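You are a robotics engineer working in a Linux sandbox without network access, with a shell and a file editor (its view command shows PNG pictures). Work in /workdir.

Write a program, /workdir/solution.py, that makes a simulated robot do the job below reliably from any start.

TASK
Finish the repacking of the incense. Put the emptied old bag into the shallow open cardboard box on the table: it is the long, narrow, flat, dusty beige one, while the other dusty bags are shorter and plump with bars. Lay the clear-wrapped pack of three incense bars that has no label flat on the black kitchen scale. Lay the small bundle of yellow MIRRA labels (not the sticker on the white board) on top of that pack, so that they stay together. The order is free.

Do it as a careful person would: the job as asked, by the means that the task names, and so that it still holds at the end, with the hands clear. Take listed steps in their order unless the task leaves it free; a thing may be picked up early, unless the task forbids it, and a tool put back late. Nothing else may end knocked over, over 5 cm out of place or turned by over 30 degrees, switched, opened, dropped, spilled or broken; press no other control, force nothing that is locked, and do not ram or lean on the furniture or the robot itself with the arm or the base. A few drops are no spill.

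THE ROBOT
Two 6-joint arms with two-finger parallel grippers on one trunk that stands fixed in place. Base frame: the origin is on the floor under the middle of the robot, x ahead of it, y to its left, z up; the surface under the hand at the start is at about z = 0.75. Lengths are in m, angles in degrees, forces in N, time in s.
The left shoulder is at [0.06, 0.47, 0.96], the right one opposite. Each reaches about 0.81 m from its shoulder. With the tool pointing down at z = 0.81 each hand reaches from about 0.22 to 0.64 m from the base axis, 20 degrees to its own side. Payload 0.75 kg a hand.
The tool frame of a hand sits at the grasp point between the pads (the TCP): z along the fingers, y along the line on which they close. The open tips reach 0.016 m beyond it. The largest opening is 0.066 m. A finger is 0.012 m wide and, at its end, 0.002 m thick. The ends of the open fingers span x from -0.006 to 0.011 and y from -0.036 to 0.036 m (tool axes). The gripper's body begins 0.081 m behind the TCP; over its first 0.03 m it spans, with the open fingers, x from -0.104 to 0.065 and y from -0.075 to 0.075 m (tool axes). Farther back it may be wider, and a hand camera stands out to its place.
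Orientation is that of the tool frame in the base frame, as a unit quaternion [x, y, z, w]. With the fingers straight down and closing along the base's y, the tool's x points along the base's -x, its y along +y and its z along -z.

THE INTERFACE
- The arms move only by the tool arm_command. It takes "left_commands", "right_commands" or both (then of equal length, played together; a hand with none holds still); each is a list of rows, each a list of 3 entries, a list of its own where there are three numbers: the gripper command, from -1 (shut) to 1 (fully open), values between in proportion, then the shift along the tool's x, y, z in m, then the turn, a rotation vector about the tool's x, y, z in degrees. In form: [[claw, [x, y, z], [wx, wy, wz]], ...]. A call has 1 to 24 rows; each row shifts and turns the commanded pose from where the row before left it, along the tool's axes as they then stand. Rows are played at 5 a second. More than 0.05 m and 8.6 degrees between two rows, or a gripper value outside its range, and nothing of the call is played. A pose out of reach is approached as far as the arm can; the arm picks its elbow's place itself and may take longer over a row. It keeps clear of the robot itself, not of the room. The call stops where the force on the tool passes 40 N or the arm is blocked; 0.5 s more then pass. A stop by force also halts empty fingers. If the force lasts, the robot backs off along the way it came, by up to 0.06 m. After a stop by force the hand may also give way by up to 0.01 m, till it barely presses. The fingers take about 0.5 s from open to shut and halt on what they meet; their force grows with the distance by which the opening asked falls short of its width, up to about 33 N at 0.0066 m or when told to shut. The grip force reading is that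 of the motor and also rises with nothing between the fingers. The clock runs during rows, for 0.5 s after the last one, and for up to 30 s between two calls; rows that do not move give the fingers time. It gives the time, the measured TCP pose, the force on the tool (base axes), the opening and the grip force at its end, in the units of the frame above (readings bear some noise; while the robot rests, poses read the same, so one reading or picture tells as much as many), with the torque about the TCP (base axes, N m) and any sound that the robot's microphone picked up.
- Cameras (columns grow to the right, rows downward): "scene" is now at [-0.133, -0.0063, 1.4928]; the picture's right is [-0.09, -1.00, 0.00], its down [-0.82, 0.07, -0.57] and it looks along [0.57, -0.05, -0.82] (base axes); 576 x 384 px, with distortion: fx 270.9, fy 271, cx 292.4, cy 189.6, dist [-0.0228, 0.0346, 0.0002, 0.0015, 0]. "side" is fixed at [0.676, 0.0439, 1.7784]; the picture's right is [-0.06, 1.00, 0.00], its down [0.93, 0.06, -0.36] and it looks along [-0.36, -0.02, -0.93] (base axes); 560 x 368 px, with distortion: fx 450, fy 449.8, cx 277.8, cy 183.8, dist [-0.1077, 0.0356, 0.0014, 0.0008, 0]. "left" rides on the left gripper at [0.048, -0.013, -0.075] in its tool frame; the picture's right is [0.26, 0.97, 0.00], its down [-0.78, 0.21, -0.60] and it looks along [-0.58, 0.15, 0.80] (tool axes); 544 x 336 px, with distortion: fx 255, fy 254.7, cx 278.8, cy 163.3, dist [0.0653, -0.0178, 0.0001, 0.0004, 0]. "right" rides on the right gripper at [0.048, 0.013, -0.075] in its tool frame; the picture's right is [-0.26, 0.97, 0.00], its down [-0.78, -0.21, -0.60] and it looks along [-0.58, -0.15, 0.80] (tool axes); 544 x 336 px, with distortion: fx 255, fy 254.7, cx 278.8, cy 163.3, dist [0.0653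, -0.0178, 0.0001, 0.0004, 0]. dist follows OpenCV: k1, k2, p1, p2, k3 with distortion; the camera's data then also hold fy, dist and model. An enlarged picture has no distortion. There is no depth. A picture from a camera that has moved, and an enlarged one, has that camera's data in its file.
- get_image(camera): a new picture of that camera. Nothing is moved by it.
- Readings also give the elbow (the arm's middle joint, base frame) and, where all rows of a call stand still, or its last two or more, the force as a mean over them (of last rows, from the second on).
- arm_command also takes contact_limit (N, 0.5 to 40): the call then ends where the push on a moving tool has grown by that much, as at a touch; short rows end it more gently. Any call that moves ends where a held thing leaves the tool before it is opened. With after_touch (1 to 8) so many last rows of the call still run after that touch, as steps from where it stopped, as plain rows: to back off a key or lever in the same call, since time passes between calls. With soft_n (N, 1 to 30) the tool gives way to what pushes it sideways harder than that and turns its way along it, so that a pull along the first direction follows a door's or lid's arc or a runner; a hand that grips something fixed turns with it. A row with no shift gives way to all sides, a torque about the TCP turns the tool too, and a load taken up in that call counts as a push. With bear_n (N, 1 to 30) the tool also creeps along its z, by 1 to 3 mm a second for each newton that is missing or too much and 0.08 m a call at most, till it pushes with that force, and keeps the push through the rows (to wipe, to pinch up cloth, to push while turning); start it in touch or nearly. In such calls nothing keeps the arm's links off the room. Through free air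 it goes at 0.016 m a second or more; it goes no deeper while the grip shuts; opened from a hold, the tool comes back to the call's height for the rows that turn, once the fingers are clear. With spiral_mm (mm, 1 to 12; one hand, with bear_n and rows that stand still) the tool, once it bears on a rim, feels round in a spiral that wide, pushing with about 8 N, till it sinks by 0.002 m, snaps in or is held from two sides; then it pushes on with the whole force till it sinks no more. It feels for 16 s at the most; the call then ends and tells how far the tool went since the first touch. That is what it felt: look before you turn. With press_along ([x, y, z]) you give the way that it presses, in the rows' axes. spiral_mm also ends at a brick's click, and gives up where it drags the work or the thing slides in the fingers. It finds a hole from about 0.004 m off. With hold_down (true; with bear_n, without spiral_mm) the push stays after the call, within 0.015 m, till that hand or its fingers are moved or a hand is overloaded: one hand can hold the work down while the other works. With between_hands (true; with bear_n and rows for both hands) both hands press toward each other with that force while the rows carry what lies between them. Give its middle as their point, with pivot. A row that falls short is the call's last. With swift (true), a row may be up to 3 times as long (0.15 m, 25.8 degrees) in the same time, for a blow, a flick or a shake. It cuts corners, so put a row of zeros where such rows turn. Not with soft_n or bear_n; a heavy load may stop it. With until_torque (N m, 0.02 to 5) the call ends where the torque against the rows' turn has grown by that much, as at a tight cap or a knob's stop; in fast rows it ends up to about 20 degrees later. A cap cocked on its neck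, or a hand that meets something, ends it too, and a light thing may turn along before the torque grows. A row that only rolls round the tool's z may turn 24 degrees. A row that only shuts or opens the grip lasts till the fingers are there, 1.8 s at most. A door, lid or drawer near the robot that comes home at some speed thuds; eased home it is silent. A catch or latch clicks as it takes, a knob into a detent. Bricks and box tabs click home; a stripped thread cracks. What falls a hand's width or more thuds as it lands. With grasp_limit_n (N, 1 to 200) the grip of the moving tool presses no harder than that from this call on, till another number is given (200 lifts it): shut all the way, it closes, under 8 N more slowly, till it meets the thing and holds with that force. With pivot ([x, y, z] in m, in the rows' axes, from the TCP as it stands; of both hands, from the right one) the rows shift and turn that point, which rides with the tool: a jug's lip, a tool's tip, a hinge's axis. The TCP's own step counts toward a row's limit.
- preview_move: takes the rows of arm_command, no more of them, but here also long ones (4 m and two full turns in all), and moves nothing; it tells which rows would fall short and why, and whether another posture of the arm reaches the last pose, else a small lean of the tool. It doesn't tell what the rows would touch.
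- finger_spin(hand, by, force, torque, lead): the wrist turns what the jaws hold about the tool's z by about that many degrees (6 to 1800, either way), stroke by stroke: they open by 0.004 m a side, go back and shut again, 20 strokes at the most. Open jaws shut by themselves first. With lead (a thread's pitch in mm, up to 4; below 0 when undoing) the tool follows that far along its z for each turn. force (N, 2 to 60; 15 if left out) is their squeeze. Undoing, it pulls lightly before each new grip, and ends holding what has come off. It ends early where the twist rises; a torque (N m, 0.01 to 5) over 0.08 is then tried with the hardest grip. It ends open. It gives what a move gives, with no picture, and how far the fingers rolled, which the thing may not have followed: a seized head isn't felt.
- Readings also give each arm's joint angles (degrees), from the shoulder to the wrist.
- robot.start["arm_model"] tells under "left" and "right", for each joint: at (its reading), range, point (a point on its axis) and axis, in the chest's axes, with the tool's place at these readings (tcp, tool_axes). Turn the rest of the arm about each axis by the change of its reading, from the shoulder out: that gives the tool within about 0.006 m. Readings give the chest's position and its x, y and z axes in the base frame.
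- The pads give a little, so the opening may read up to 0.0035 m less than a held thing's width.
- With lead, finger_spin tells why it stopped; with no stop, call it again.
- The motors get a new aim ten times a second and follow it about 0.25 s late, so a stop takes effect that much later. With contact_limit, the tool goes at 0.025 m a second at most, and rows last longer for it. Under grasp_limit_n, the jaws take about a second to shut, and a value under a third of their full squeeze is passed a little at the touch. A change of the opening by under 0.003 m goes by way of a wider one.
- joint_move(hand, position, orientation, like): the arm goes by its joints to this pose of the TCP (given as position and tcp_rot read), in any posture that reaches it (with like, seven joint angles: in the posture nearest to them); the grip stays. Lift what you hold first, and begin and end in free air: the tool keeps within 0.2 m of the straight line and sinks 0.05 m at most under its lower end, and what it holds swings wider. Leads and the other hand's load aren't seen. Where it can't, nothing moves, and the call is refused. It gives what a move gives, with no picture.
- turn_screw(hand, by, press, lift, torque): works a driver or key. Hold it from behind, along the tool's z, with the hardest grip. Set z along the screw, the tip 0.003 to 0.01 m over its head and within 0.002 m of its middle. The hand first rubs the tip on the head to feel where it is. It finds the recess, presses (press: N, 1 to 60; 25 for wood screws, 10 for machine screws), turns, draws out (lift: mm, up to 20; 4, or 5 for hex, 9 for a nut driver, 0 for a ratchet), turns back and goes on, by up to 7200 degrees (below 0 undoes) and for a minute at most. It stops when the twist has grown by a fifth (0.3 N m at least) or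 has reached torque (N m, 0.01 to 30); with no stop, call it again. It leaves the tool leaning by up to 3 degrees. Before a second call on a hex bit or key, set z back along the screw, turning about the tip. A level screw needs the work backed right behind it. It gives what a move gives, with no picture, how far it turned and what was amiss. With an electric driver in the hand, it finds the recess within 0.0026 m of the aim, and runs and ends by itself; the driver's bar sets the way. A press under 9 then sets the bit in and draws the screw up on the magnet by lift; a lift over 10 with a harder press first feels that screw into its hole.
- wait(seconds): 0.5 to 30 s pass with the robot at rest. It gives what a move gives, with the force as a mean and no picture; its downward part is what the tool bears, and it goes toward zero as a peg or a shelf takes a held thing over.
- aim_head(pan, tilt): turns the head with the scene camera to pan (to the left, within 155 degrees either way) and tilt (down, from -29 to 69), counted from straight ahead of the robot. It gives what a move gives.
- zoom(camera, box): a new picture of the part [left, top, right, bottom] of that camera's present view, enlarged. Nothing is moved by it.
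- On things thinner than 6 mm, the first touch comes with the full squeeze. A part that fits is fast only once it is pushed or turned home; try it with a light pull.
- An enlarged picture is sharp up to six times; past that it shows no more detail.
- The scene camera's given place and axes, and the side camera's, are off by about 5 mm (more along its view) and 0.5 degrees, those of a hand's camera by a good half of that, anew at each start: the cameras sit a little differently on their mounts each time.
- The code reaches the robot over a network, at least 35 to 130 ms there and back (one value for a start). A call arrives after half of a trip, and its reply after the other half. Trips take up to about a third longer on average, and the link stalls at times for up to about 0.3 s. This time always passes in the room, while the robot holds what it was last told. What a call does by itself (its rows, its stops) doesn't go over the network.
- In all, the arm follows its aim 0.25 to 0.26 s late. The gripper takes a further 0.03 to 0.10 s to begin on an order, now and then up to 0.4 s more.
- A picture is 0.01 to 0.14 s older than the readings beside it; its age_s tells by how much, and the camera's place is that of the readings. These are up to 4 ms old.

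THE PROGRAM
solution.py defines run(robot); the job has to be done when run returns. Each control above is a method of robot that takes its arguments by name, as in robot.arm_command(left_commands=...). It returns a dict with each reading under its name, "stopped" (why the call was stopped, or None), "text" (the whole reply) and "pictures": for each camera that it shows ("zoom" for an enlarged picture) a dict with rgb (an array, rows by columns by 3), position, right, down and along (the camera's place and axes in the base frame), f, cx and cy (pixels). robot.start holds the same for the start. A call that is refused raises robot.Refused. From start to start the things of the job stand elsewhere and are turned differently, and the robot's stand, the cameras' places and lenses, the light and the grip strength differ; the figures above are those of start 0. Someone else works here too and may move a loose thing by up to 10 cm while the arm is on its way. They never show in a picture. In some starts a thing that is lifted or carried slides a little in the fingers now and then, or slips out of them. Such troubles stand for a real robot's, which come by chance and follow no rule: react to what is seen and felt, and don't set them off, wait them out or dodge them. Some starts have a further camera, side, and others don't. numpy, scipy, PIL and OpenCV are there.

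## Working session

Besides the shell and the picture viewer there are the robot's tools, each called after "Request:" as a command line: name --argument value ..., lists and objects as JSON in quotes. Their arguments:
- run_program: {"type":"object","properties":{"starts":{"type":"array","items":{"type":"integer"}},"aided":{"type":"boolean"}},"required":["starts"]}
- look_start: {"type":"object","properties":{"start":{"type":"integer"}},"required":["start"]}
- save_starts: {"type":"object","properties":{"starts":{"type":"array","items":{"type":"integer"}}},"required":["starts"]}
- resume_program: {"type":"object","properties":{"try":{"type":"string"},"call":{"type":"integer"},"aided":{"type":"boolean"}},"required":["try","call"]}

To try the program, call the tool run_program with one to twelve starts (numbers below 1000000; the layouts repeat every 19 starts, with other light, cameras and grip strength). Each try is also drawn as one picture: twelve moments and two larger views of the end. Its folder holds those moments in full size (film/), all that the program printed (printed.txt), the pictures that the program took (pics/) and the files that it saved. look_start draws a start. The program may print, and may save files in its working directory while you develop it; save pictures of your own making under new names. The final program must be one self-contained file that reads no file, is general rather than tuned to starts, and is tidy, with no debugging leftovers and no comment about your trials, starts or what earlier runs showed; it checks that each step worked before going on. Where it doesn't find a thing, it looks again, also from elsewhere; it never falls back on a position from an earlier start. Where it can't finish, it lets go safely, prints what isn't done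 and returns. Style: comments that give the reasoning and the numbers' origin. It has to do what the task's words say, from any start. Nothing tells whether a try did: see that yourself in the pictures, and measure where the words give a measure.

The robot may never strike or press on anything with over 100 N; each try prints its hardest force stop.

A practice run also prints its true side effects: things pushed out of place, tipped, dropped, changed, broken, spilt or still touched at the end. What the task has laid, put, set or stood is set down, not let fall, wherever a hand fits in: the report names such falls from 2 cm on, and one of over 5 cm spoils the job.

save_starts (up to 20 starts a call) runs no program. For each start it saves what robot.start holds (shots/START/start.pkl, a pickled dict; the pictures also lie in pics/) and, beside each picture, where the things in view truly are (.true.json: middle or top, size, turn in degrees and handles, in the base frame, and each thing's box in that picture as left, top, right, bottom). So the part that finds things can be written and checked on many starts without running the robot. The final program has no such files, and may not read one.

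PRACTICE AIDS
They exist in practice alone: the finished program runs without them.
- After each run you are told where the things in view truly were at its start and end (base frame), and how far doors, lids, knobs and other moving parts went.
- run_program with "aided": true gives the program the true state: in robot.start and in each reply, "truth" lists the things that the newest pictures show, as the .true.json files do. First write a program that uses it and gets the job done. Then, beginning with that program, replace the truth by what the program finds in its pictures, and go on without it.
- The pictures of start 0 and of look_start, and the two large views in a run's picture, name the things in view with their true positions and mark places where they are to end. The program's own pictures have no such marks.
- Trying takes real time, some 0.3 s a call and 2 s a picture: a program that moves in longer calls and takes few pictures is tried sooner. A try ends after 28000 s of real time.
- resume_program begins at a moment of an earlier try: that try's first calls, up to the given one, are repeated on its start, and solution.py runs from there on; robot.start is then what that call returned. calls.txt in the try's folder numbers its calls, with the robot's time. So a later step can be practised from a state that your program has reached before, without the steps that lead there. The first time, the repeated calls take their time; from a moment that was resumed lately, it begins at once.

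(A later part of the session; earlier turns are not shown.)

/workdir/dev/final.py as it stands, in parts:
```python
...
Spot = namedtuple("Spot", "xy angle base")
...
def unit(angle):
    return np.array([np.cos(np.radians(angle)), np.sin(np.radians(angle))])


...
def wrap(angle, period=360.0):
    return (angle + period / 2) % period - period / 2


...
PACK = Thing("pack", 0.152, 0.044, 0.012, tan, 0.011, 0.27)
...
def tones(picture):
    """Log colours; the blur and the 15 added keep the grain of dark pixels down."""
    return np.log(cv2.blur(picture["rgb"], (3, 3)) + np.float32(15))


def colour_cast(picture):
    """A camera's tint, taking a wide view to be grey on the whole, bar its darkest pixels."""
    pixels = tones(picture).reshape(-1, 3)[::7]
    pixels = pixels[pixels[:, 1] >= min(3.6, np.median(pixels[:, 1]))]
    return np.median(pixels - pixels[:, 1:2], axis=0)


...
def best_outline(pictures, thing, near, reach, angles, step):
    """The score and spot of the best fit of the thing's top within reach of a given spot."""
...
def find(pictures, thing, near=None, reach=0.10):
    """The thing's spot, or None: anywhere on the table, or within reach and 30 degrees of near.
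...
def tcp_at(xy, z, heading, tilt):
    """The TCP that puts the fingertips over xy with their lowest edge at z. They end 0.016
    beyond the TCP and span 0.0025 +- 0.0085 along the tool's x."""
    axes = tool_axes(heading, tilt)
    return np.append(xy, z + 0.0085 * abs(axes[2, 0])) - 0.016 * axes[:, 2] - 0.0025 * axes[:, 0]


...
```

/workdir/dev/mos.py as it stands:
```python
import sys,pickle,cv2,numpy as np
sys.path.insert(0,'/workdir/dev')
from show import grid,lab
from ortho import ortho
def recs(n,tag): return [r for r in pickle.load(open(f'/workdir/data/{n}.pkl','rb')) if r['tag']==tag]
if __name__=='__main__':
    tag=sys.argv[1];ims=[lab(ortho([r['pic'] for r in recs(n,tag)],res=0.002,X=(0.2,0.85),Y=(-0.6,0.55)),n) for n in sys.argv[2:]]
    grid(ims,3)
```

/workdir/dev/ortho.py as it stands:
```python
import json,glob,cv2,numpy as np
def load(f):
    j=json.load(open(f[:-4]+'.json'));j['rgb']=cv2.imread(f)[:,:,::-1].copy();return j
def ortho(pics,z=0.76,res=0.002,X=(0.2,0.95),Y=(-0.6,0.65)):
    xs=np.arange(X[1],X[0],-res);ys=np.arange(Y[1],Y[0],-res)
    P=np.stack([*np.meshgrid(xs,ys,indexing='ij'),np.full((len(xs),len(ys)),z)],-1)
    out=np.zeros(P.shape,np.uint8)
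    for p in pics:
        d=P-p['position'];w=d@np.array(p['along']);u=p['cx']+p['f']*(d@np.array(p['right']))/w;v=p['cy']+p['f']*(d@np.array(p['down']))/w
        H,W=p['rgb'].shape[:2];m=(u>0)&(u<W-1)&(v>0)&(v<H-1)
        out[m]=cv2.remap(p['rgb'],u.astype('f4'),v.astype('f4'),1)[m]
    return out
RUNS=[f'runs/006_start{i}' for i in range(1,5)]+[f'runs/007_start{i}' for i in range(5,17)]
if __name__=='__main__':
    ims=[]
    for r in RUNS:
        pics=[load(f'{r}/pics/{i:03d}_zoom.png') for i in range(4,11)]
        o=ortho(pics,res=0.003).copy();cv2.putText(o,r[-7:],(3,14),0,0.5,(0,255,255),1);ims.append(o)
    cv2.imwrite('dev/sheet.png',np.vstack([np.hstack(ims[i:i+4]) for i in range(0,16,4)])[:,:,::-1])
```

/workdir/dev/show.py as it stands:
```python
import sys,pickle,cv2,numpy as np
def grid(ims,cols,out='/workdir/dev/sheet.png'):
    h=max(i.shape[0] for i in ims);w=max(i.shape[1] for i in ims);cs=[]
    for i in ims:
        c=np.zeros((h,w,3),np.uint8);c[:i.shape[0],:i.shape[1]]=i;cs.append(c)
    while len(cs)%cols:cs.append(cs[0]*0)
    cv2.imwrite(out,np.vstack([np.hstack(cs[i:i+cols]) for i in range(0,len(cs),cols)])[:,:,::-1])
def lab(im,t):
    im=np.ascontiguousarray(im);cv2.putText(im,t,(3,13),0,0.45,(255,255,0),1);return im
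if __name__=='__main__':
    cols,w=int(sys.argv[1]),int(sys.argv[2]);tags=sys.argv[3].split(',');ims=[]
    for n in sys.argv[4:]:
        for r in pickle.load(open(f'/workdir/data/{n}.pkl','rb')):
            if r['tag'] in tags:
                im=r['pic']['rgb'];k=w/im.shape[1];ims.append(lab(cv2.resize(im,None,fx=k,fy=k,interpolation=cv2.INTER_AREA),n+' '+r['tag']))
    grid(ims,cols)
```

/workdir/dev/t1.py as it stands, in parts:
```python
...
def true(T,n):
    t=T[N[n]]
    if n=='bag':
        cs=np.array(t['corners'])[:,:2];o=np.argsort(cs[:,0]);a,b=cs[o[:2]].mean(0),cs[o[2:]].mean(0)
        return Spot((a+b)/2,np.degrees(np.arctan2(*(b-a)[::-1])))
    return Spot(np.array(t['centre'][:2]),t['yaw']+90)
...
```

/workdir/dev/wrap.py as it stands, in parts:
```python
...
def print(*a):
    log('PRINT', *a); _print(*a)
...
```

```bash
cd /workdir; cut -c1-150 runs/020_start110/log.txt | sed -n 1,52p; echo ......; cut -c1-150 runs/020_start107/log.txt | grep -vE "see (scale|box)|stretch" | sed -n 1,70p
```

```text
   see scale n=3 0.66 [ 0.5   -0.258] 0 0.750
   see pack n=3 0.69 [ 0.4552 -0.0651] 52 0.750
   see pack n=3 0.68 [ 0.4415 -0.0633] 52 0.768
   see labels n=3 0.75 [ 0.642 -0.116] -90 0.750
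   see labels n=3 0.75 [ 0.6239 -0.1131] 86 0.768
   see labels n=3 0.75 [ 0.63  -0.114] -90 0.762
   see box n=3 0.70 [0.4651 0.2612] -3 0.750
   stretch 0.014
r t=8.3 p=[ 0.4571 -0.0602  0.8586] err=[0.3 2.9 7.6] h=52 a=0 F=[0.2, -0.2, 5.1] gap=0.0661 
   see pack n=1 0.53 [ 0.4611 -0.0494] 54 0.750
r t=9.5 p=[ 0.4621 -0.047   0.7973] err=[-0.3  0.6  3.1] h=54 a=1 F=[-17.0, -19.0, 3.0] gap=0.0661 
   see pack n=1 0.46 [ 0.4545 -0.0483] 54 0.750
r t=10.6 p=[ 0.4552 -0.0467  0.7856] err=[-0.6 -0.2 -8.6] h=54 a=1 F=[14.0, 15.3, -1.0] gap=0.0661 
   see pack n=1 0.42 [ 0.4531 -0.0485] 54 0.750
r t=12.8 p=[ 0.4574 -0.0439  0.7657] err=[ 2.5  2.6 -2.5] h=54 a=1 F=[9.8, 10.1, -0.5] gap=0.0661 
   landed -0.5 miss [3.  2.8]
r t=14.3 p=[ 0.4549 -0.0454  0.7655] err=[-0.   1.1 -2.7] h=54 a=1 F=[18.3, 18.3, 2.4] gap=0.0484 
r t=15.4 p=[ 0.4493 -0.0513  0.7965] err=[ -5.1  -4.6 -24.7] h=54 a=1 F=[-0.3, 1.1, -8.7] gap=0.0484 
r t=17.2 p=[ 0.5141 -0.2554  0.8045] err=[ -5.5   1.  -15.7] h=45 a=1 F=[19.3, 9.0, -6.0] gap=0.0484 
r t=18.4 p=[ 0.5209 -0.2531  0.7857] err=[1.3 3.3 9.5] h=45 a=1 F=[-1.1, 0.4, 9.8] gap=0.0484 
r t=19.9 p=[ 0.5131 -0.2558  0.8125] err=[ -6.5   0.6 -18.2] h=45 a=1 F=[0.3, 0.9, -7.8] gap=0.0643 
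   see scale n=3 0.58 [ 0.5   -0.258] 0 0.750
   see pack n=3 0.70 [ 0.5331 -0.2743] 42 0.750
   see pack n=3 0.72 [ 0.5172 -0.2671] 42 0.768
   see labels n=3 0.75 [ 0.642 -0.116] -90 0.750
   see labels n=3 0.75 [ 0.6239 -0.1131] 86 0.768
   see labels n=3 0.75 [ 0.611 -0.112] -90 0.780
   see box n=3 0.70 [0.4651 0.2612] -3 0.750
   stretch 0.016
r t=26.1 p=[ 0.4881 -0.2904  0.8422] err=[-2.9  0.2  2.8] h=42 a=35 F=[-10.7, -4.3, 4.2] gap=0.0643 
   see pack n=1 0.64 [ 0.5021 -0.2727] 44 0.768
r t=29.0 p=[ 0.5745 -0.1158  0.8572] err=[-0.9  0.2  2.8] h=0 a=35 F=[-14.6, -11.4, 2.7] gap=0.0643 
   see labels n=1 0.71 [ 0.6509 -0.0819] -86 0.750
r t=30.2 p=[ 0.6389 -0.0801  0.8011] err=[-2.7  2.4  3.9] h=4 a=44 F=[-18.8, -17.0, 4.2] gap=0.0643 
   see labels n=1 0.35 [ 0.6473 -0.0892] -86 0.750
r t=31.2 p=[ 0.6337 -0.0898  0.7762] err=[ -4.3  -0.  -21. ] h=4 a=44 F=[22.3, 20.6, -8.1] gap=0.0642 
   see labels n=1 0.21 [ 0.6547 -0.0849] -52 0.750
PRINT Trouble in laying the labels on the pack: the labels is not where it was
   see scale n=3 0.58 [ 0.5   -0.258] 0 0.750
   see pack n=3 0.70 [ 0.5331 -0.2743] 42 0.750
   see pack n=3 0.72 [ 0.5172 -0.2671] 42 0.768
   see labels n=3 0.75 [ 0.642 -0.116] -90 0.750
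   see labels n=3 0.75 [ 0.6239 -0.1131] 86 0.768
   see labels n=3 0.75 [ 0.611 -0.112] -90 0.780
   see box n=3 0.70 [0.4651 0.2612] -3 0.750
   stretch 0.008
r t=38.6 p=[ 0.4864 -0.2882  0.8417] err=[-4.6  2.4  2.3] h=42 a=35 F=[-10.4, -4.8, 5.7] gap=0.0643 
   see pack n=1 0.64 [ 0.5029 -0.272 ] 45 0.768
r t=41.4 p=[ 0.5733 -0.1159  0.8585] err=[-2.1  0.1  4.1] h=0 a=35 F=[-14.0, -12.8, 2.0] gap=0.0643 
   see labels n=1 0.70 [ 0.6509 -0.0819] -86 0.750
r t=42.6 p=[ 0.6384 -0.0796  0.7982] err=[-3.2  2.9  1. ] h=4 a=44 F=[-18.8, -16.7, 4.0] gap=0.0643 
   see labels n=1 0.34 [ 0.6481 -0.0882] -90 0.750
......
   see pack n=3 0.70 [0.3681 0.0182] -21 0.750
   see pack n=3 0.68 [0.3564 0.0184] -21 0.768
   see labels n=3 0.71 [0.6107 0.1235] -11 0.750
   see labels n=3 0.67 [0.5929 0.1209] -11 0.768
   see labels n=3 0.69 [0.5982 0.1219] -11 0.762
r t=8.5 p=[0.3691 0.0184 0.8587] err=[-0.8  0.9  7.3] h=-21 a=2 F=[-7.9, -11.5, 2.4] gap=0.066 
   see pack n=1 0.42 [0.3661 0.0103] -20 0.750
r t=9.6 p=[0.3691 0.0129 0.8036] err=[1.2 3.2 9.2] h=-19 a=2 F=[2.0, 5.6, 5.6] gap=0.066 
   see pack n=1 0.38 [0.3683 0.0106] -20 0.750
r t=11.4 p=[0.37   0.0098 0.7693] err=[1.  3.  0.9] h=-19 a=2 F=[2.1, 4.0, -2.6] gap=0.0659 
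   landed 2.9 miss [-0.2 -0.2]
r t=12.9 p=[0.3688 0.0076 0.7692] err=[-0.2  0.8  0.8] h=-19 a=2 F=[3.4, 5.7, 2.2] gap=0.0481 
r t=13.9 p=[0.3675 0.005  0.7968] err=[ -2.7  -5.  -24.6] h=-19 a=2 F=[0.5, -2.5, -8.6] gap=0.0481 
r t=16.3 p=[ 0.4996 -0.145   0.8043] err=[ -5.8  -0.4 -16.1] h=45 a=2 F=[5.5, 3.0, -6.3] gap=0.0481 
r t=17.4 p=[ 0.5078 -0.1396  0.7889] err=[ 2.4  5.  12.5] h=45 a=2 F=[2.1, 1.2, 8.2] gap=0.0481 
r t=18.2 p=[ 0.5091 -0.1387  0.7884] err=[ 3.7  5.9 17. ] h=45 a=2 F=[-1.0, -0.6, 11.4] gap=0.0481 
r t=19.6 p=[ 0.4999 -0.148   0.8125] err=[ -5.5  -3.4 -20.9] h=45 a=2 F=[-1.5, -2.3, -8.2] gap=0.064 
   see pack n=3 0.70 [ 0.5201 -0.1178] 45 0.750
   see pack n=3 0.71 [ 0.5038 -0.1157] 45 0.768
   see labels n=3 0.72 [0.6107 0.1235] -11 0.750
   see labels n=3 0.69 [0.5929 0.1209] -11 0.768
   see labels n=3 0.66 [0.5801 0.1184] -11 0.780
r t=26.1 p=[ 0.5051 -0.1155  0.8733] err=[-0.5 -1.5  4.3] h=45 a=0 F=[-17.8, -15.3, 0.2] gap=0.064 
   see pack n=1 0.49 [ 0.5046 -0.1292] 46 0.768
r t=27.2 p=[ 0.5073 -0.1238  0.822 ] err=[ 0.9  3.6 10. ] h=47 a=0 F=[4.5, 4.3, 5.2] gap=0.064 
   see pack n=1 0.43 [ 0.5075 -0.132 ] 46 0.768
r t=29.0 p=[ 0.5102 -0.1297  0.7871] err=[1.9 4.1 1.1] h=47 a=0 F=[-1.0, -0.2, 2.1] gap=0.0639 
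   landed 3.1 miss [0.9 0.5]
r t=30.5 p=[ 0.508  -0.1315  0.7871] err=[-0.3  2.3  1.1] h=47 a=0 F=[-9.7, -5.9, 0.3] gap=0.048 
r t=31.5 p=[ 0.5045 -0.1343  0.815 ] err=[ -4.8  -4.1 -24. ] h=47 a=0 F=[-1.6, -1.9, -8.5] gap=0.048 
r t=32.5 p=[ 0.501  -0.1443  0.8012] err=[ -4.8  -0.1 -18.8] h=45 a=0 F=[24.8, 18.2, -6.3] gap=0.048 
r t=33.6 p=[ 0.5077 -0.1393  0.7871] err=[ 1.9  4.9 11.1] h=45 a=0 F=[7.1, 6.0, 9.5] gap=0.048 
r t=34.4 p=[ 0.5086 -0.1386  0.7872] err=[ 2.8  5.6 16.2] h=45 a=0 F=[-6.6, -4.6, 12.6] gap=0.048 
r t=35.8 p=[ 0.5003 -0.1476  0.8105] err=[ -5.5  -3.4 -21.7] h=45 a=0 F=[-2.3, -2.9, -7.8] gap=0.0644 
   see pack n=3 0.71 [ 0.5155 -0.1233] 44 0.750
   see pack n=3 0.72 [ 0.5  -0.12] 44 0.768
   see labels n=3 0.72 [0.6107 0.1235] -11 0.750
   see labels n=3 0.69 [0.5929 0.1209] -11 0.768
   see labels n=3 0.66 [0.5801 0.1184] -11 0.780
   see empty bag n=3 0.38 [0.5468 0.2197] 6 0.750
l t=42.9 p=[0.5722 0.13   0.8558] err=[-3.2 -0.5  1.9] h=-11 a=21 F=[-18.5, 14.0, 1.5] gap=0.066 
   see labels n=1 0.65 [0.6204 0.1155] -11 0.750
l t=43.9 p=[0.612  0.1158 0.7987] err=[-3.9 -0.5  1.6] h=-11 a=25 F=[-22.6, 14.6, 3.1] gap=0.066 
   see labels n=1 0.39 [0.6184 0.1158] -11 0.750
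l t=45.8 p=[0.6169 0.1152 0.7699] err=[-1.  -2.  -1.2] h=-11 a=25 F=[-14.3, 11.1, 0.4] gap=0.0576 
   landed 0.8 miss [ 2.9 -1.5]
l t=47.3 p=[0.616  0.1163 0.7701] err=[-1.9 -0.9 -1. ] h=-11 a=25 F=[-17.1, 11.6, 2.4] gap=0.0326 
l t=48.2 p=[0.6106 0.1198 0.7982] err=[ -3.4   3.1 -25.9] h=-11 a=25 F=[14.9, -10.6, -7.6] gap=0.0326 
l t=50.1 p=[0.3784 0.027  0.7893] err=[  1.    3.3 -15.8] h=-55 a=25 F=[11.7, -14.8, -7.5] gap=0.0326 
l t=51.3 p=[0.3818 0.022  0.7689] err=[ 4.4 -1.7  7.8] h=-55 a=25 F=[-0.7, 0.5, 7.5] gap=0.0326 
l t=52.6 p=[0.3757 0.0264 0.7977] err=[ -1.7   2.7 -16.2] h=-55 a=25 F=[5.0, -6.0, -8.9] gap=0.0486 
   see pack n=3 0.70 [ 0.5155 -0.1233] 44 0.750
   see pack n=3 0.72 [ 0.5  -0.12] 44 0.768
   see labels n=3 0.77 [0.3777 0.0275] -52 0.750
   see labels n=3 0.77 [0.3647 0.0264] -52 0.768
   see labels n=3 0.76 [0.3569 0.0267] -52 0.780
r t=59.8 p=[ 0.4924 -0.1262  0.8427] err=[-2.3 -1.1  5. ] h=44 a=10 F=[-17.0, -13.1, 2.0] gap=0.0644 
   see pack n=1 0.43 [ 0.499  -0.1392] 45 0.768
r t=63.5 p=[0.3876 0.0136 0.8581] err=[ 0.6 -1.8  5.4] h=127 a=10 F=[-15.0, -20.5, 0.8] gap=0.0644 
   see labels n=1 0.64 [0.3839 0.0146] -52 0.750
r t=64.6 p=[0.3883 0.0156 0.8062] err=[ 4.2  1.2 10.5] h=127 a=10 F=[3.8, 4.3, 5.8] gap=0.0644 
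   see labels n=1 0.69 [0.3873 0.0134] -52 0.750
r t=66.4 p=[0.3863 0.0146 0.7717] err=[3.1 2.7 2. ] h=127 a=10 F=[4.2, 6.5, 1.7] gap=0.0577 
   landed 4.0 miss [-1.2  1.4]
r t=67.4 p=[0.3855 0.0139 0.7716] err=[2.3 2.  1.9] h=127 a=10 F=[-1.1, -2.0, 0.6] gap=0.0329 
r t=68.4 p=[0.3819 0.009  0.7987] err=[ -5.6  -4.2 -24. ] h=127 a=10 F=[-2.4, -1.6, -8.5] gap=0.0329 
r t=71.1 p=[ 0.4944 -0.1382  0.8171] err=[ -4.3   1.2 -16.6] h=45 a=10 F=[10.7, 7.6, -6.6] gap=0.0329 
r t=72.3 p=[ 0.5007 -0.1347  0.8001] err=[ 2.   4.7 10.4] h=45 a=10 F=[4.8, 4.3, 8.1] gap=0.0329 
r t=73.7 p=[ 0.4918 -0.141   0.8247] err=[ -6.9  -1.6 -20.4] h=45 a=10 F=[-2.0, -0.9, -8.2] gap=0.0491 
   see pack n=3 0.66 [ 0.5161 -0.1241] 45 0.750
```

View /workdir/runs/020_start107/film.png

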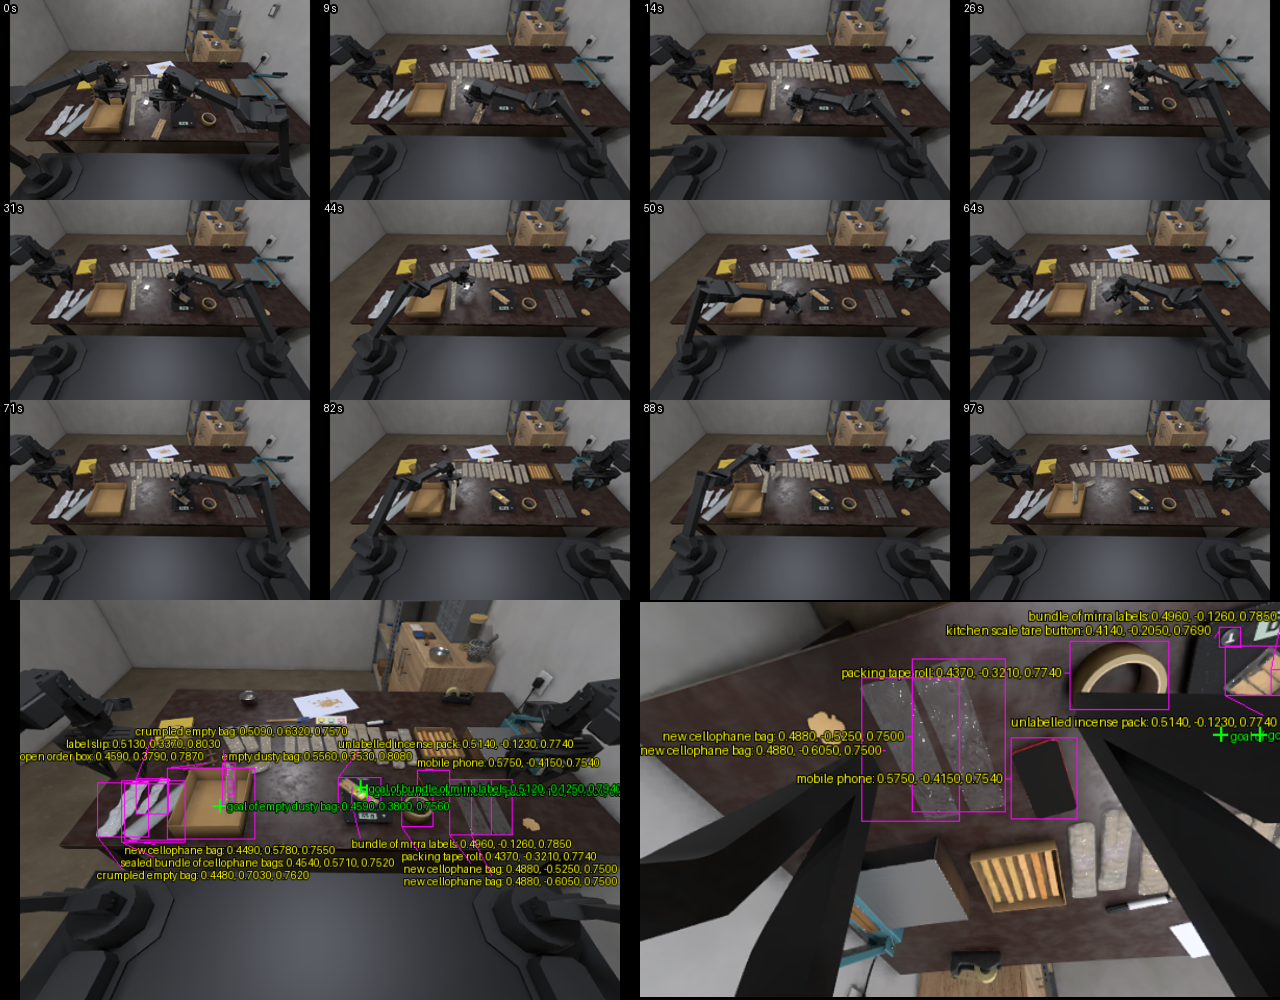

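```bash
cd /workdir; cat > dev/pp.py <<'E'
"""pp.py cols width run:pattern[:from:to] ... -> sheet"""
import sys,glob,cv2
sys.path.insert(0,'/workdir/dev')
from show import grid,lab
cols,w=int(sys.argv[1]),int(sys.argv[2]);ims=[]
for a in sys.argv[3:]:
    r,pat,*rg=a.split(':');fs=sorted(glob.glob(f'/workdir/runs/{r}/pics/*{pat}*.png'))
    if rg: fs=fs[int(rg[0]):int(rg[1]) if rg[1] else None]
    for f in fs:
        im=cv2.imread(f)[:,:,::-1];k=w/im.shape[1];ims.append(lab(cv2.resize(im,None,fx=k,fy=k,interpolation=cv2.INTER_AREA),r[-3:]+' '+f.split('/')[-1][:-4]))
grid(ims,cols)
E
python dev/pp.py 4 420 020_start110:right:4:8; cat > dev/t8.py <<'E'
import sys,pickle; sys.path.insert(0,'/workdir/dev')
import final as F, numpy as np
from mos import recs
np.set_printoptions(precision=1,suppress=True)
for n in range(100,112):
    st=pickle.load(open(f'/workdir/shots/{n}/start.pkl','rb'));c=F.colour_cast(st['pictures']['right']);s=f'{n}'
    for tag,th in (('lifted pack',F.PACK),('carried pack',F.PACK),('lifted labels',F.LABELS),('carried labels',F.LABELS)):
        for r in recs(f'a{n}',tag):
            h=r['hand']
            if h['gap']<0.02: continue
            p=dict(r['pic'],tones=F.tones(r['pic'])-c);tip=h['place']-F.tcp_at((0,0),0,h['heading'],h['tilt'])
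            near=F.Spot(tip[:2],h['heading']+(90 if th is F.LABELS and h['gap']>0.04 else 0),tip[2]-0.001)
            sp=F.find([p],th._replace(least=0.0) if th is F.PACK else th,near,0.03)
            if sp is None: s+=' | none'; continue
            d=(sp.xy-tip[:2])*1000;s+=f" | {tag[:9]} t{h['tilt']:.0f} al {d@F.unit(h['heading']):5.1f} lat {d@F.unit(h['heading']+90):5.1f} ang {F.wrap(sp.angle-near.angle,180):3.0f}"
    print(s)
E
python dev/t8.py
```

```text
100 | lifted pa t0 al  -8.0 lat  -0.5 ang  -2 | carried p t0 al  -9.0 lat   1.0 ang  -2 | lifted la t29 al  -6.0 lat  -1.0 ang   0
101 | lifted pa t0 al  12.0 lat  -0.0 ang   0 | carried p t0 al  11.0 lat   2.0 ang   0 | lifted la t17 al   2.0 lat   1.0 ang   0 | carried l t17 al   1.0 lat   1.0 ang   0
102 | lifted pa t0 al -18.0 lat   3.0 ang   0 | carried p t0 al -17.0 lat   3.0 ang   0 | lifted la t15 al  -0.1 lat   2.0 ang   4 | carried l t15 al  -0.9 lat   2.9 ang   4
103 | lifted pa t0 al  -8.0 lat   0.2 ang  -3 | carried p t0 al  -9.0 lat   0.1 ang  -2
104
105 | lifted pa t0 al  -7.0 lat  -0.9 ang  -2 | carried p t0 al  -7.0 lat  -1.0 ang   0 | lifted la t17 al  -3.1 lat  -2.9 ang   4 | carried l t17 al  -2.1 lat  -1.9 ang  -4
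106 | lifted pa t0 al -12.0 lat   0.1 ang  -2 | carried p t0 al -12.0 lat   1.0 ang   0 | lifted la t0 al  -3.0 lat  -2.0 ang   0 | carried l t0 al  -2.0 lat   3.0 ang   0
107
108 | lifted pa t0 al  -3.6 lat   3.2 ang  -3
109 | lifted pa t0 al -10.0 lat  -0.9 ang  -2 | carried p t0 al -12.0 lat   0.1 ang  -2 | lifted la t16 al  -2.1 lat  -0.9 ang  -4 | carried l t16 al  -4.0 lat  -0.0 ang   0
110 | lifted pa t0 al   1.1 lat   1.9 ang   2 | carried p t0 al  -0.9 lat   1.9 ang   2
111 | lifted pa t0 al  31.2 lat  -0.3 ang  -4 | carried p t0 al  40.2 lat  -0.8 ang  -3 | lifted la t27 al  -1.8 lat   1.7 ang  -8 | carried l t27 al  -3.0 lat   3.9 ang  -8
```

View /workdir/dev/sheet.png

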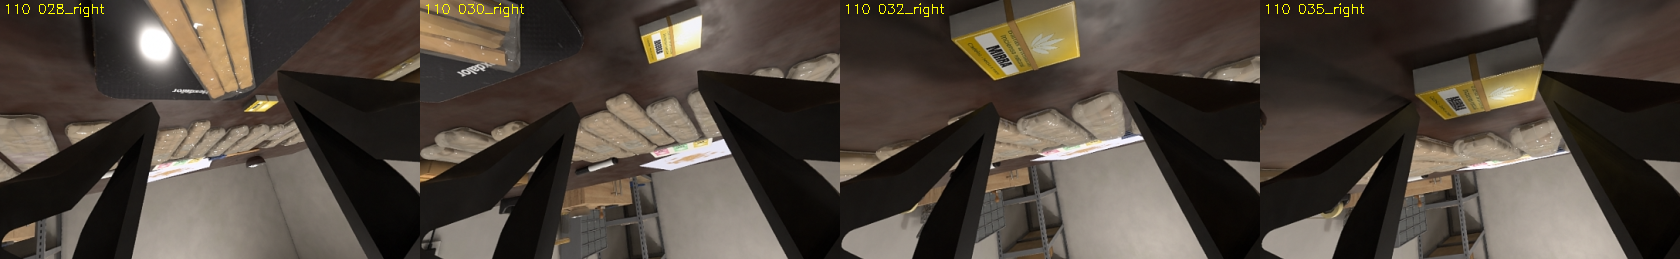

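```bash
cd /workdir; cat > dev/t9.py <<'E'
import sys,pickle,json,cv2; sys.path.insert(0,'/workdir/dev')
import final as F, numpy as np
from mos import recs
from ortho import load
np.set_printoptions(precision=4,suppress=True)
def P(run,name):
    cam=name.split('_')[1].replace('zoom','scene');p=load(f'/workdir/runs/{run}/pics/{name}.png')
    return dict(p,tones=F.tones(p)-F.colour_cast(load(f'/workdir/runs/{run}/pics/000_{cam}.png')))
def scan(p,th,near):
    o=''
    for dz in (-0.012,-0.008,-0.004,0,0.004,0.008,0.012):
        n=near._replace(base=near.base+dz);s,sp=F.best_outline([p],th,n,0.05,n.angle+np.arange(-30,31,15),0.004)
        s,sp=F.best_outline([p],th,sp,0.008,sp.angle+np.linspace(-11,11,7),0.001);o+=f' {s:.2f}({(sp.xy-near.xy)[0]*1000:3.0f},{(sp.xy-near.xy)[1]*1000:3.0f},{F.wrap(sp.angle-near.angle,180):3.0f})'
    return o
if __name__=='__main__':
  for nm in('030_right','032_right','035_right'): print(nm,scan(P('020_start110',nm),F.LABELS,F.Spot(np.array([.65,-.085]),-88,.75)))
  from t1 import true
  for n in (100,101,102,105,106,109,110,111):
    st=pickle.load(open(f'/workdir/shots/{n}/start.pkl','rb'));c=F.colour_cast(st['pictures']['right'])
    for r in recs(f'a{n}','sight labels')[1:]:
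        t=true(r['all'],'labels');print(n,round(r['hand']['tilt']),scan(dict(r['pic'],tones=F.tones(r['pic'])-c),F.LABELS,F.Spot(t.xy,t.angle,.75)))
  for n in (100,102,106,109,111):
    st=pickle.load(open(f'/workdir/shots/{n}/start.pkl','rb'));c=F.colour_cast(st['pictures']['scene']);rs=recs(f'a{n}','survey')
    ps=[dict(r['pic'],tones=F.tones(r['pic'])-c) for r in rs];sp=F.find(ps,F.PACK)
    print(n,[round(float(F.best_outline(ps,F.PACK._replace(length=L,width=W),sp,0.008,[sp.angle],0.001)[0]),2) for L,W in((.139,.043),(.143,.043),(.147,.043),(.151,.043),(.155,.043),(.147,.039),(.147,.041),(.147,.045),(.147,.047))])
E
python dev/t9.py
```

```text
030_right  0.58( 16,  5,  0) 0.63( 11,  4,  0) 0.67(  6,  3,  0) 0.71(  1,  3,  0) 0.73( -4,  2,  0) 0.74( -9,  2,  4) 0.72(-14,  1,  4)
032_right  0.01( 14,  4,-41) 0.05(  1,-10,  4) 0.15(  5, -4,-41) 0.34( -3, -4,  0) 0.50( -9, -2,  0) 0.60(-15, -2,  0) 0.60(-21, -1,  4)
035_right  0.40( 55, 12, -4) 0.43( 42, 12,  4) 0.07( 32,-11,-11) 0.20(  5,  3, 34) 0.45( -6, -0,  0) 0.62(-18,  0,  0) 0.58(-29, -0,  4)
100 29  0.19( 16,  6, -4) 0.30( 11,  7, -4) 0.41(  6,  8, -4) 0.50(  1,  8, -4) 0.55( -4,  8, -4) 0.56( -9,  9, -4) 0.52(-14,  9, -4)
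101 17  0.46( 12,  6,  4) 0.52(  8,  4,  0) 0.56(  5,  2,  0) 0.58(  2,  1,  0) 0.57( -2, -1,  0) 0.52( -5, -2,  0) 0.47( -8, -4,  0)
102 15  0.49(  7, -5,  0) 0.48(  4, -6,  0) 0.45(  1, -6,  0) 0.43( -2, -6,  0) 0.39( -5, -6,  0) 0.34( -8, -6,  0) 0.29(-11, -7,  0)
105 17  0.49(  9, -1, -4) 0.52(  5, -1, -4) 0.53(  2, -0, -4) 0.52( -1, -0, -4) 0.48( -4, -1, -4) 0.43( -8, -1, -4) 0.38(-11, -2, -4)
106 0  0.59(  4, -7,  0) 0.66(  2, -6,  0) 0.69(  1, -6,  0) 0.70( -1, -5,  0) 0.69( -3, -4,  0) 0.65( -4, -4,  0) 0.61( -6, -4,  0)
109 16  0.56(  8,  3, -4) 0.64(  5, -0, -4) 0.66(  2, -2, -4) 0.65( -0, -4, -4) 0.62( -2, -6, -4) 0.56( -5, -8, -4) 0.49( -8,-10, -4)
110 37  0.22( 45, 15,  4) 0.38( 29, 19,  0) 0.47( 21, 18,  0) 0.54( 14, 19,  0) 0.59(  6, 19, -4) 0.60( -2, 20,  4) 0.59(-10, 20,  8)
111 27  0.43( 15,  7, -4) 0.51( 11,  6, -4) 0.59(  6,  6, -4) 0.63(  1,  5, -4) 0.63( -4,  4, -8) 0.59( -9,  4, -8) 0.52(-14,  3, -8)
100 [0.39, 0.47, 0.55, 0.62, 0.65, 0.52, 0.54, 0.55, 0.54]
102 [0.49, 0.57, 0.64, 0.67, 0.66, 0.59, 0.62, 0.64, 0.63]
106 [0.49, 0.57, 0.65, 0.7, 0.71, 0.61, 0.64, 0.65, 0.63]
109 [0.5, 0.58, 0.65, 0.68, 0.67, 0.6, 0.63, 0.65, 0.64]
111 [0.51, 0.59, 0.64, 0.67, 0.66, 0.61, 0.63, 0.64, 0.61]
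```

```bash
cd /workdir; stat -c '%y %n' solution.py runs/020_start1*/film.png; for n in 107 110; do cut -c1-150 runs/020_start$n/log.txt | grep -E "^l |empty bag|stretch|see box" | tail -17; done; python dev/pp.py 4 480 020_start107:zoom:-3:-1 020_start110:zoom:-3:-1; ls runs/020_start107/film
```

```text
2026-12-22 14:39:37.485217073 +0000 solution.py
1970-01-01 00:00:00.000000000 +0000 runs/020_start107/film.png
1970-01-01 00:00:00.000000000 +0000 runs/020_start110/film.png
   see box n=3 0.64 [0.468 0.38 ] 0 0.750
   stretch 0.014
   see empty bag n=3 0.38 [0.5468 0.2197] 6 0.750
l t=80.6 p=[0.5757 0.2213 0.8687] err=[-1.4 -1.6  2.7] h=6 a=0 F=[-18.9, 8.4, -0.2] gap=0.0659 
   see empty bag n=1 0.37 [0.5618 0.2138] 8 0.750
l t=81.8 p=[0.5801 0.2153 0.8019] err=[ 2.  -0.7  5.9] h=8 a=0 F=[5.5, -3.0, 4.6] gap=0.0538 
   see empty bag n=1 0.38 [0.5618 0.2137] 7 0.750
l t=83.6 p=[0.5767 0.2159 0.7662] err=[ 0.6 -0.6 -1.8] h=8 a=0 F=[-8.6, 4.2, 0.7] gap=0.0538 
l t=85.1 p=[0.5761 0.2161 0.7662] err=[-0.  -0.4 -1.8] h=8 a=0 F=[-13.1, 6.7, 0.2] gap=0.0016 
l t=86.5 p=[0.5955 0.2197 0.8308] err=[ -5.4   0.7 -26.4] h=8 a=7 F=[0.3, 1.3, -8.6] gap=0.0016 
l t=87.9 p=[0.6238 0.2388 0.9214] err=[ -0.9  -1.2 -22.1] h=-7 a=17 F=[31.9, -15.2, 2.1] gap=0.0016 
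l t=89.2 p=[0.6212 0.3283 0.928 ] err=[ -1.   -1.4 -14.4] h=-27 a=8 F=[-12.2, 2.6, -7.0] gap=0.0016 
l t=90.6 p=[0.5346 0.3526 0.9266] err=[  0.4  -1.  -14.4] h=-29 a=0 F=[21.1, -4.3, 0.8] gap=0.0016 
l t=92.4 p=[0.5118 0.3592 0.8025] err=[ 2.6 -4.4  6.5] h=-29 a=0 F=[3.4, -1.6, 5.9] gap=0.0016 
l t=95.0 p=[0.5049 0.3621 0.8886] err=[ -4.3  -1.5 -17.4] h=-29 a=0 F=[-0.1, -0.6, -7.9] gap=0.0393 
   see box n=3 0.46 [0.46  0.384] 2 0.750
   stretch 0.178
   see box n=3 0.70 [0.4651 0.2612] -3 0.750
   stretch 0.008
   see empty bag n=3 0.34 [0.5586 0.1064] 6 0.750
l t=112.5 p=[0.5418 0.1047 0.8722] err=[-3.1 -0.3  3.3] h=6 a=21 F=[-17.2, 15.2, 0.5] gap=0.0659 
   see empty bag n=1 0.35 [0.5386 0.1198] 9 0.750
l t=113.7 p=[0.5777 0.1246 0.8036] err=[-2.7 -1.8  4.7] h=9 a=21 F=[-19.4, 14.9, 3.7] gap=0.0541 
   see empty bag n=1 0.36 [0.5406 0.12  ] 9 0.750
l t=115.7 p=[0.5822 0.1257 0.7667] err=[-0.8 -2.4 -4.2] h=9 a=21 F=[-9.2, 6.8, 0.2] gap=0.0542 
l t=116.8 p=[0.5813 0.1272 0.7672] err=[-1.7 -0.9 -3.7] h=9 a=21 F=[-18.0, 13.4, 0.9] gap=0.0015 
l t=118.2 p=[0.5987 0.1317 0.8319] err=[ -5.    1.7 -27.3] h=9 a=26 F=[-0.4, 0.0, -8.8] gap=0.0015 
l t=119.7 p=[0.6075 0.1378 0.9181] err=[ -0.6  -0.3 -26.1] h=-6 a=27 F=[8.6, -6.8, -5.4] gap=0.0015 
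l t=121.2 p=[0.6101 0.2267 0.9244] err=[  0.3  -2.5 -19.5] h=-26 a=21 F=[26.1, -11.3, 0.2] gap=0.0015 
l t=122.7 p=[0.5222 0.2605 0.9316] err=[  0.9   1.5 -12.3] h=-28 a=21 F=[18.0, -7.8, -0.5] gap=0.0015 
l t=124.6 p=[0.499  0.2671 0.8091] err=[ 2.1 -3.2 10.2] h=-28 a=21 F=[4.3, -1.4, 6.7] gap=0.0015 
l t=126.5 p=[0.4918 0.2697 0.8933] err=[ -5.1  -0.6 -15.6] h=-28 a=21 F=[0.4, -0.8, -8.8] gap=0.0397 
   see box n=3 0.57 [0.462 0.268] 0 0.750
   stretch 0.216
00_0s.png
01_9s.png
02_14s.png
03_26s.png
04_31s.png
05_44s.png
06_50s.png
07_64s.png
08_71s.png
09_82s.png
10_88s.png
11_97s.png
```

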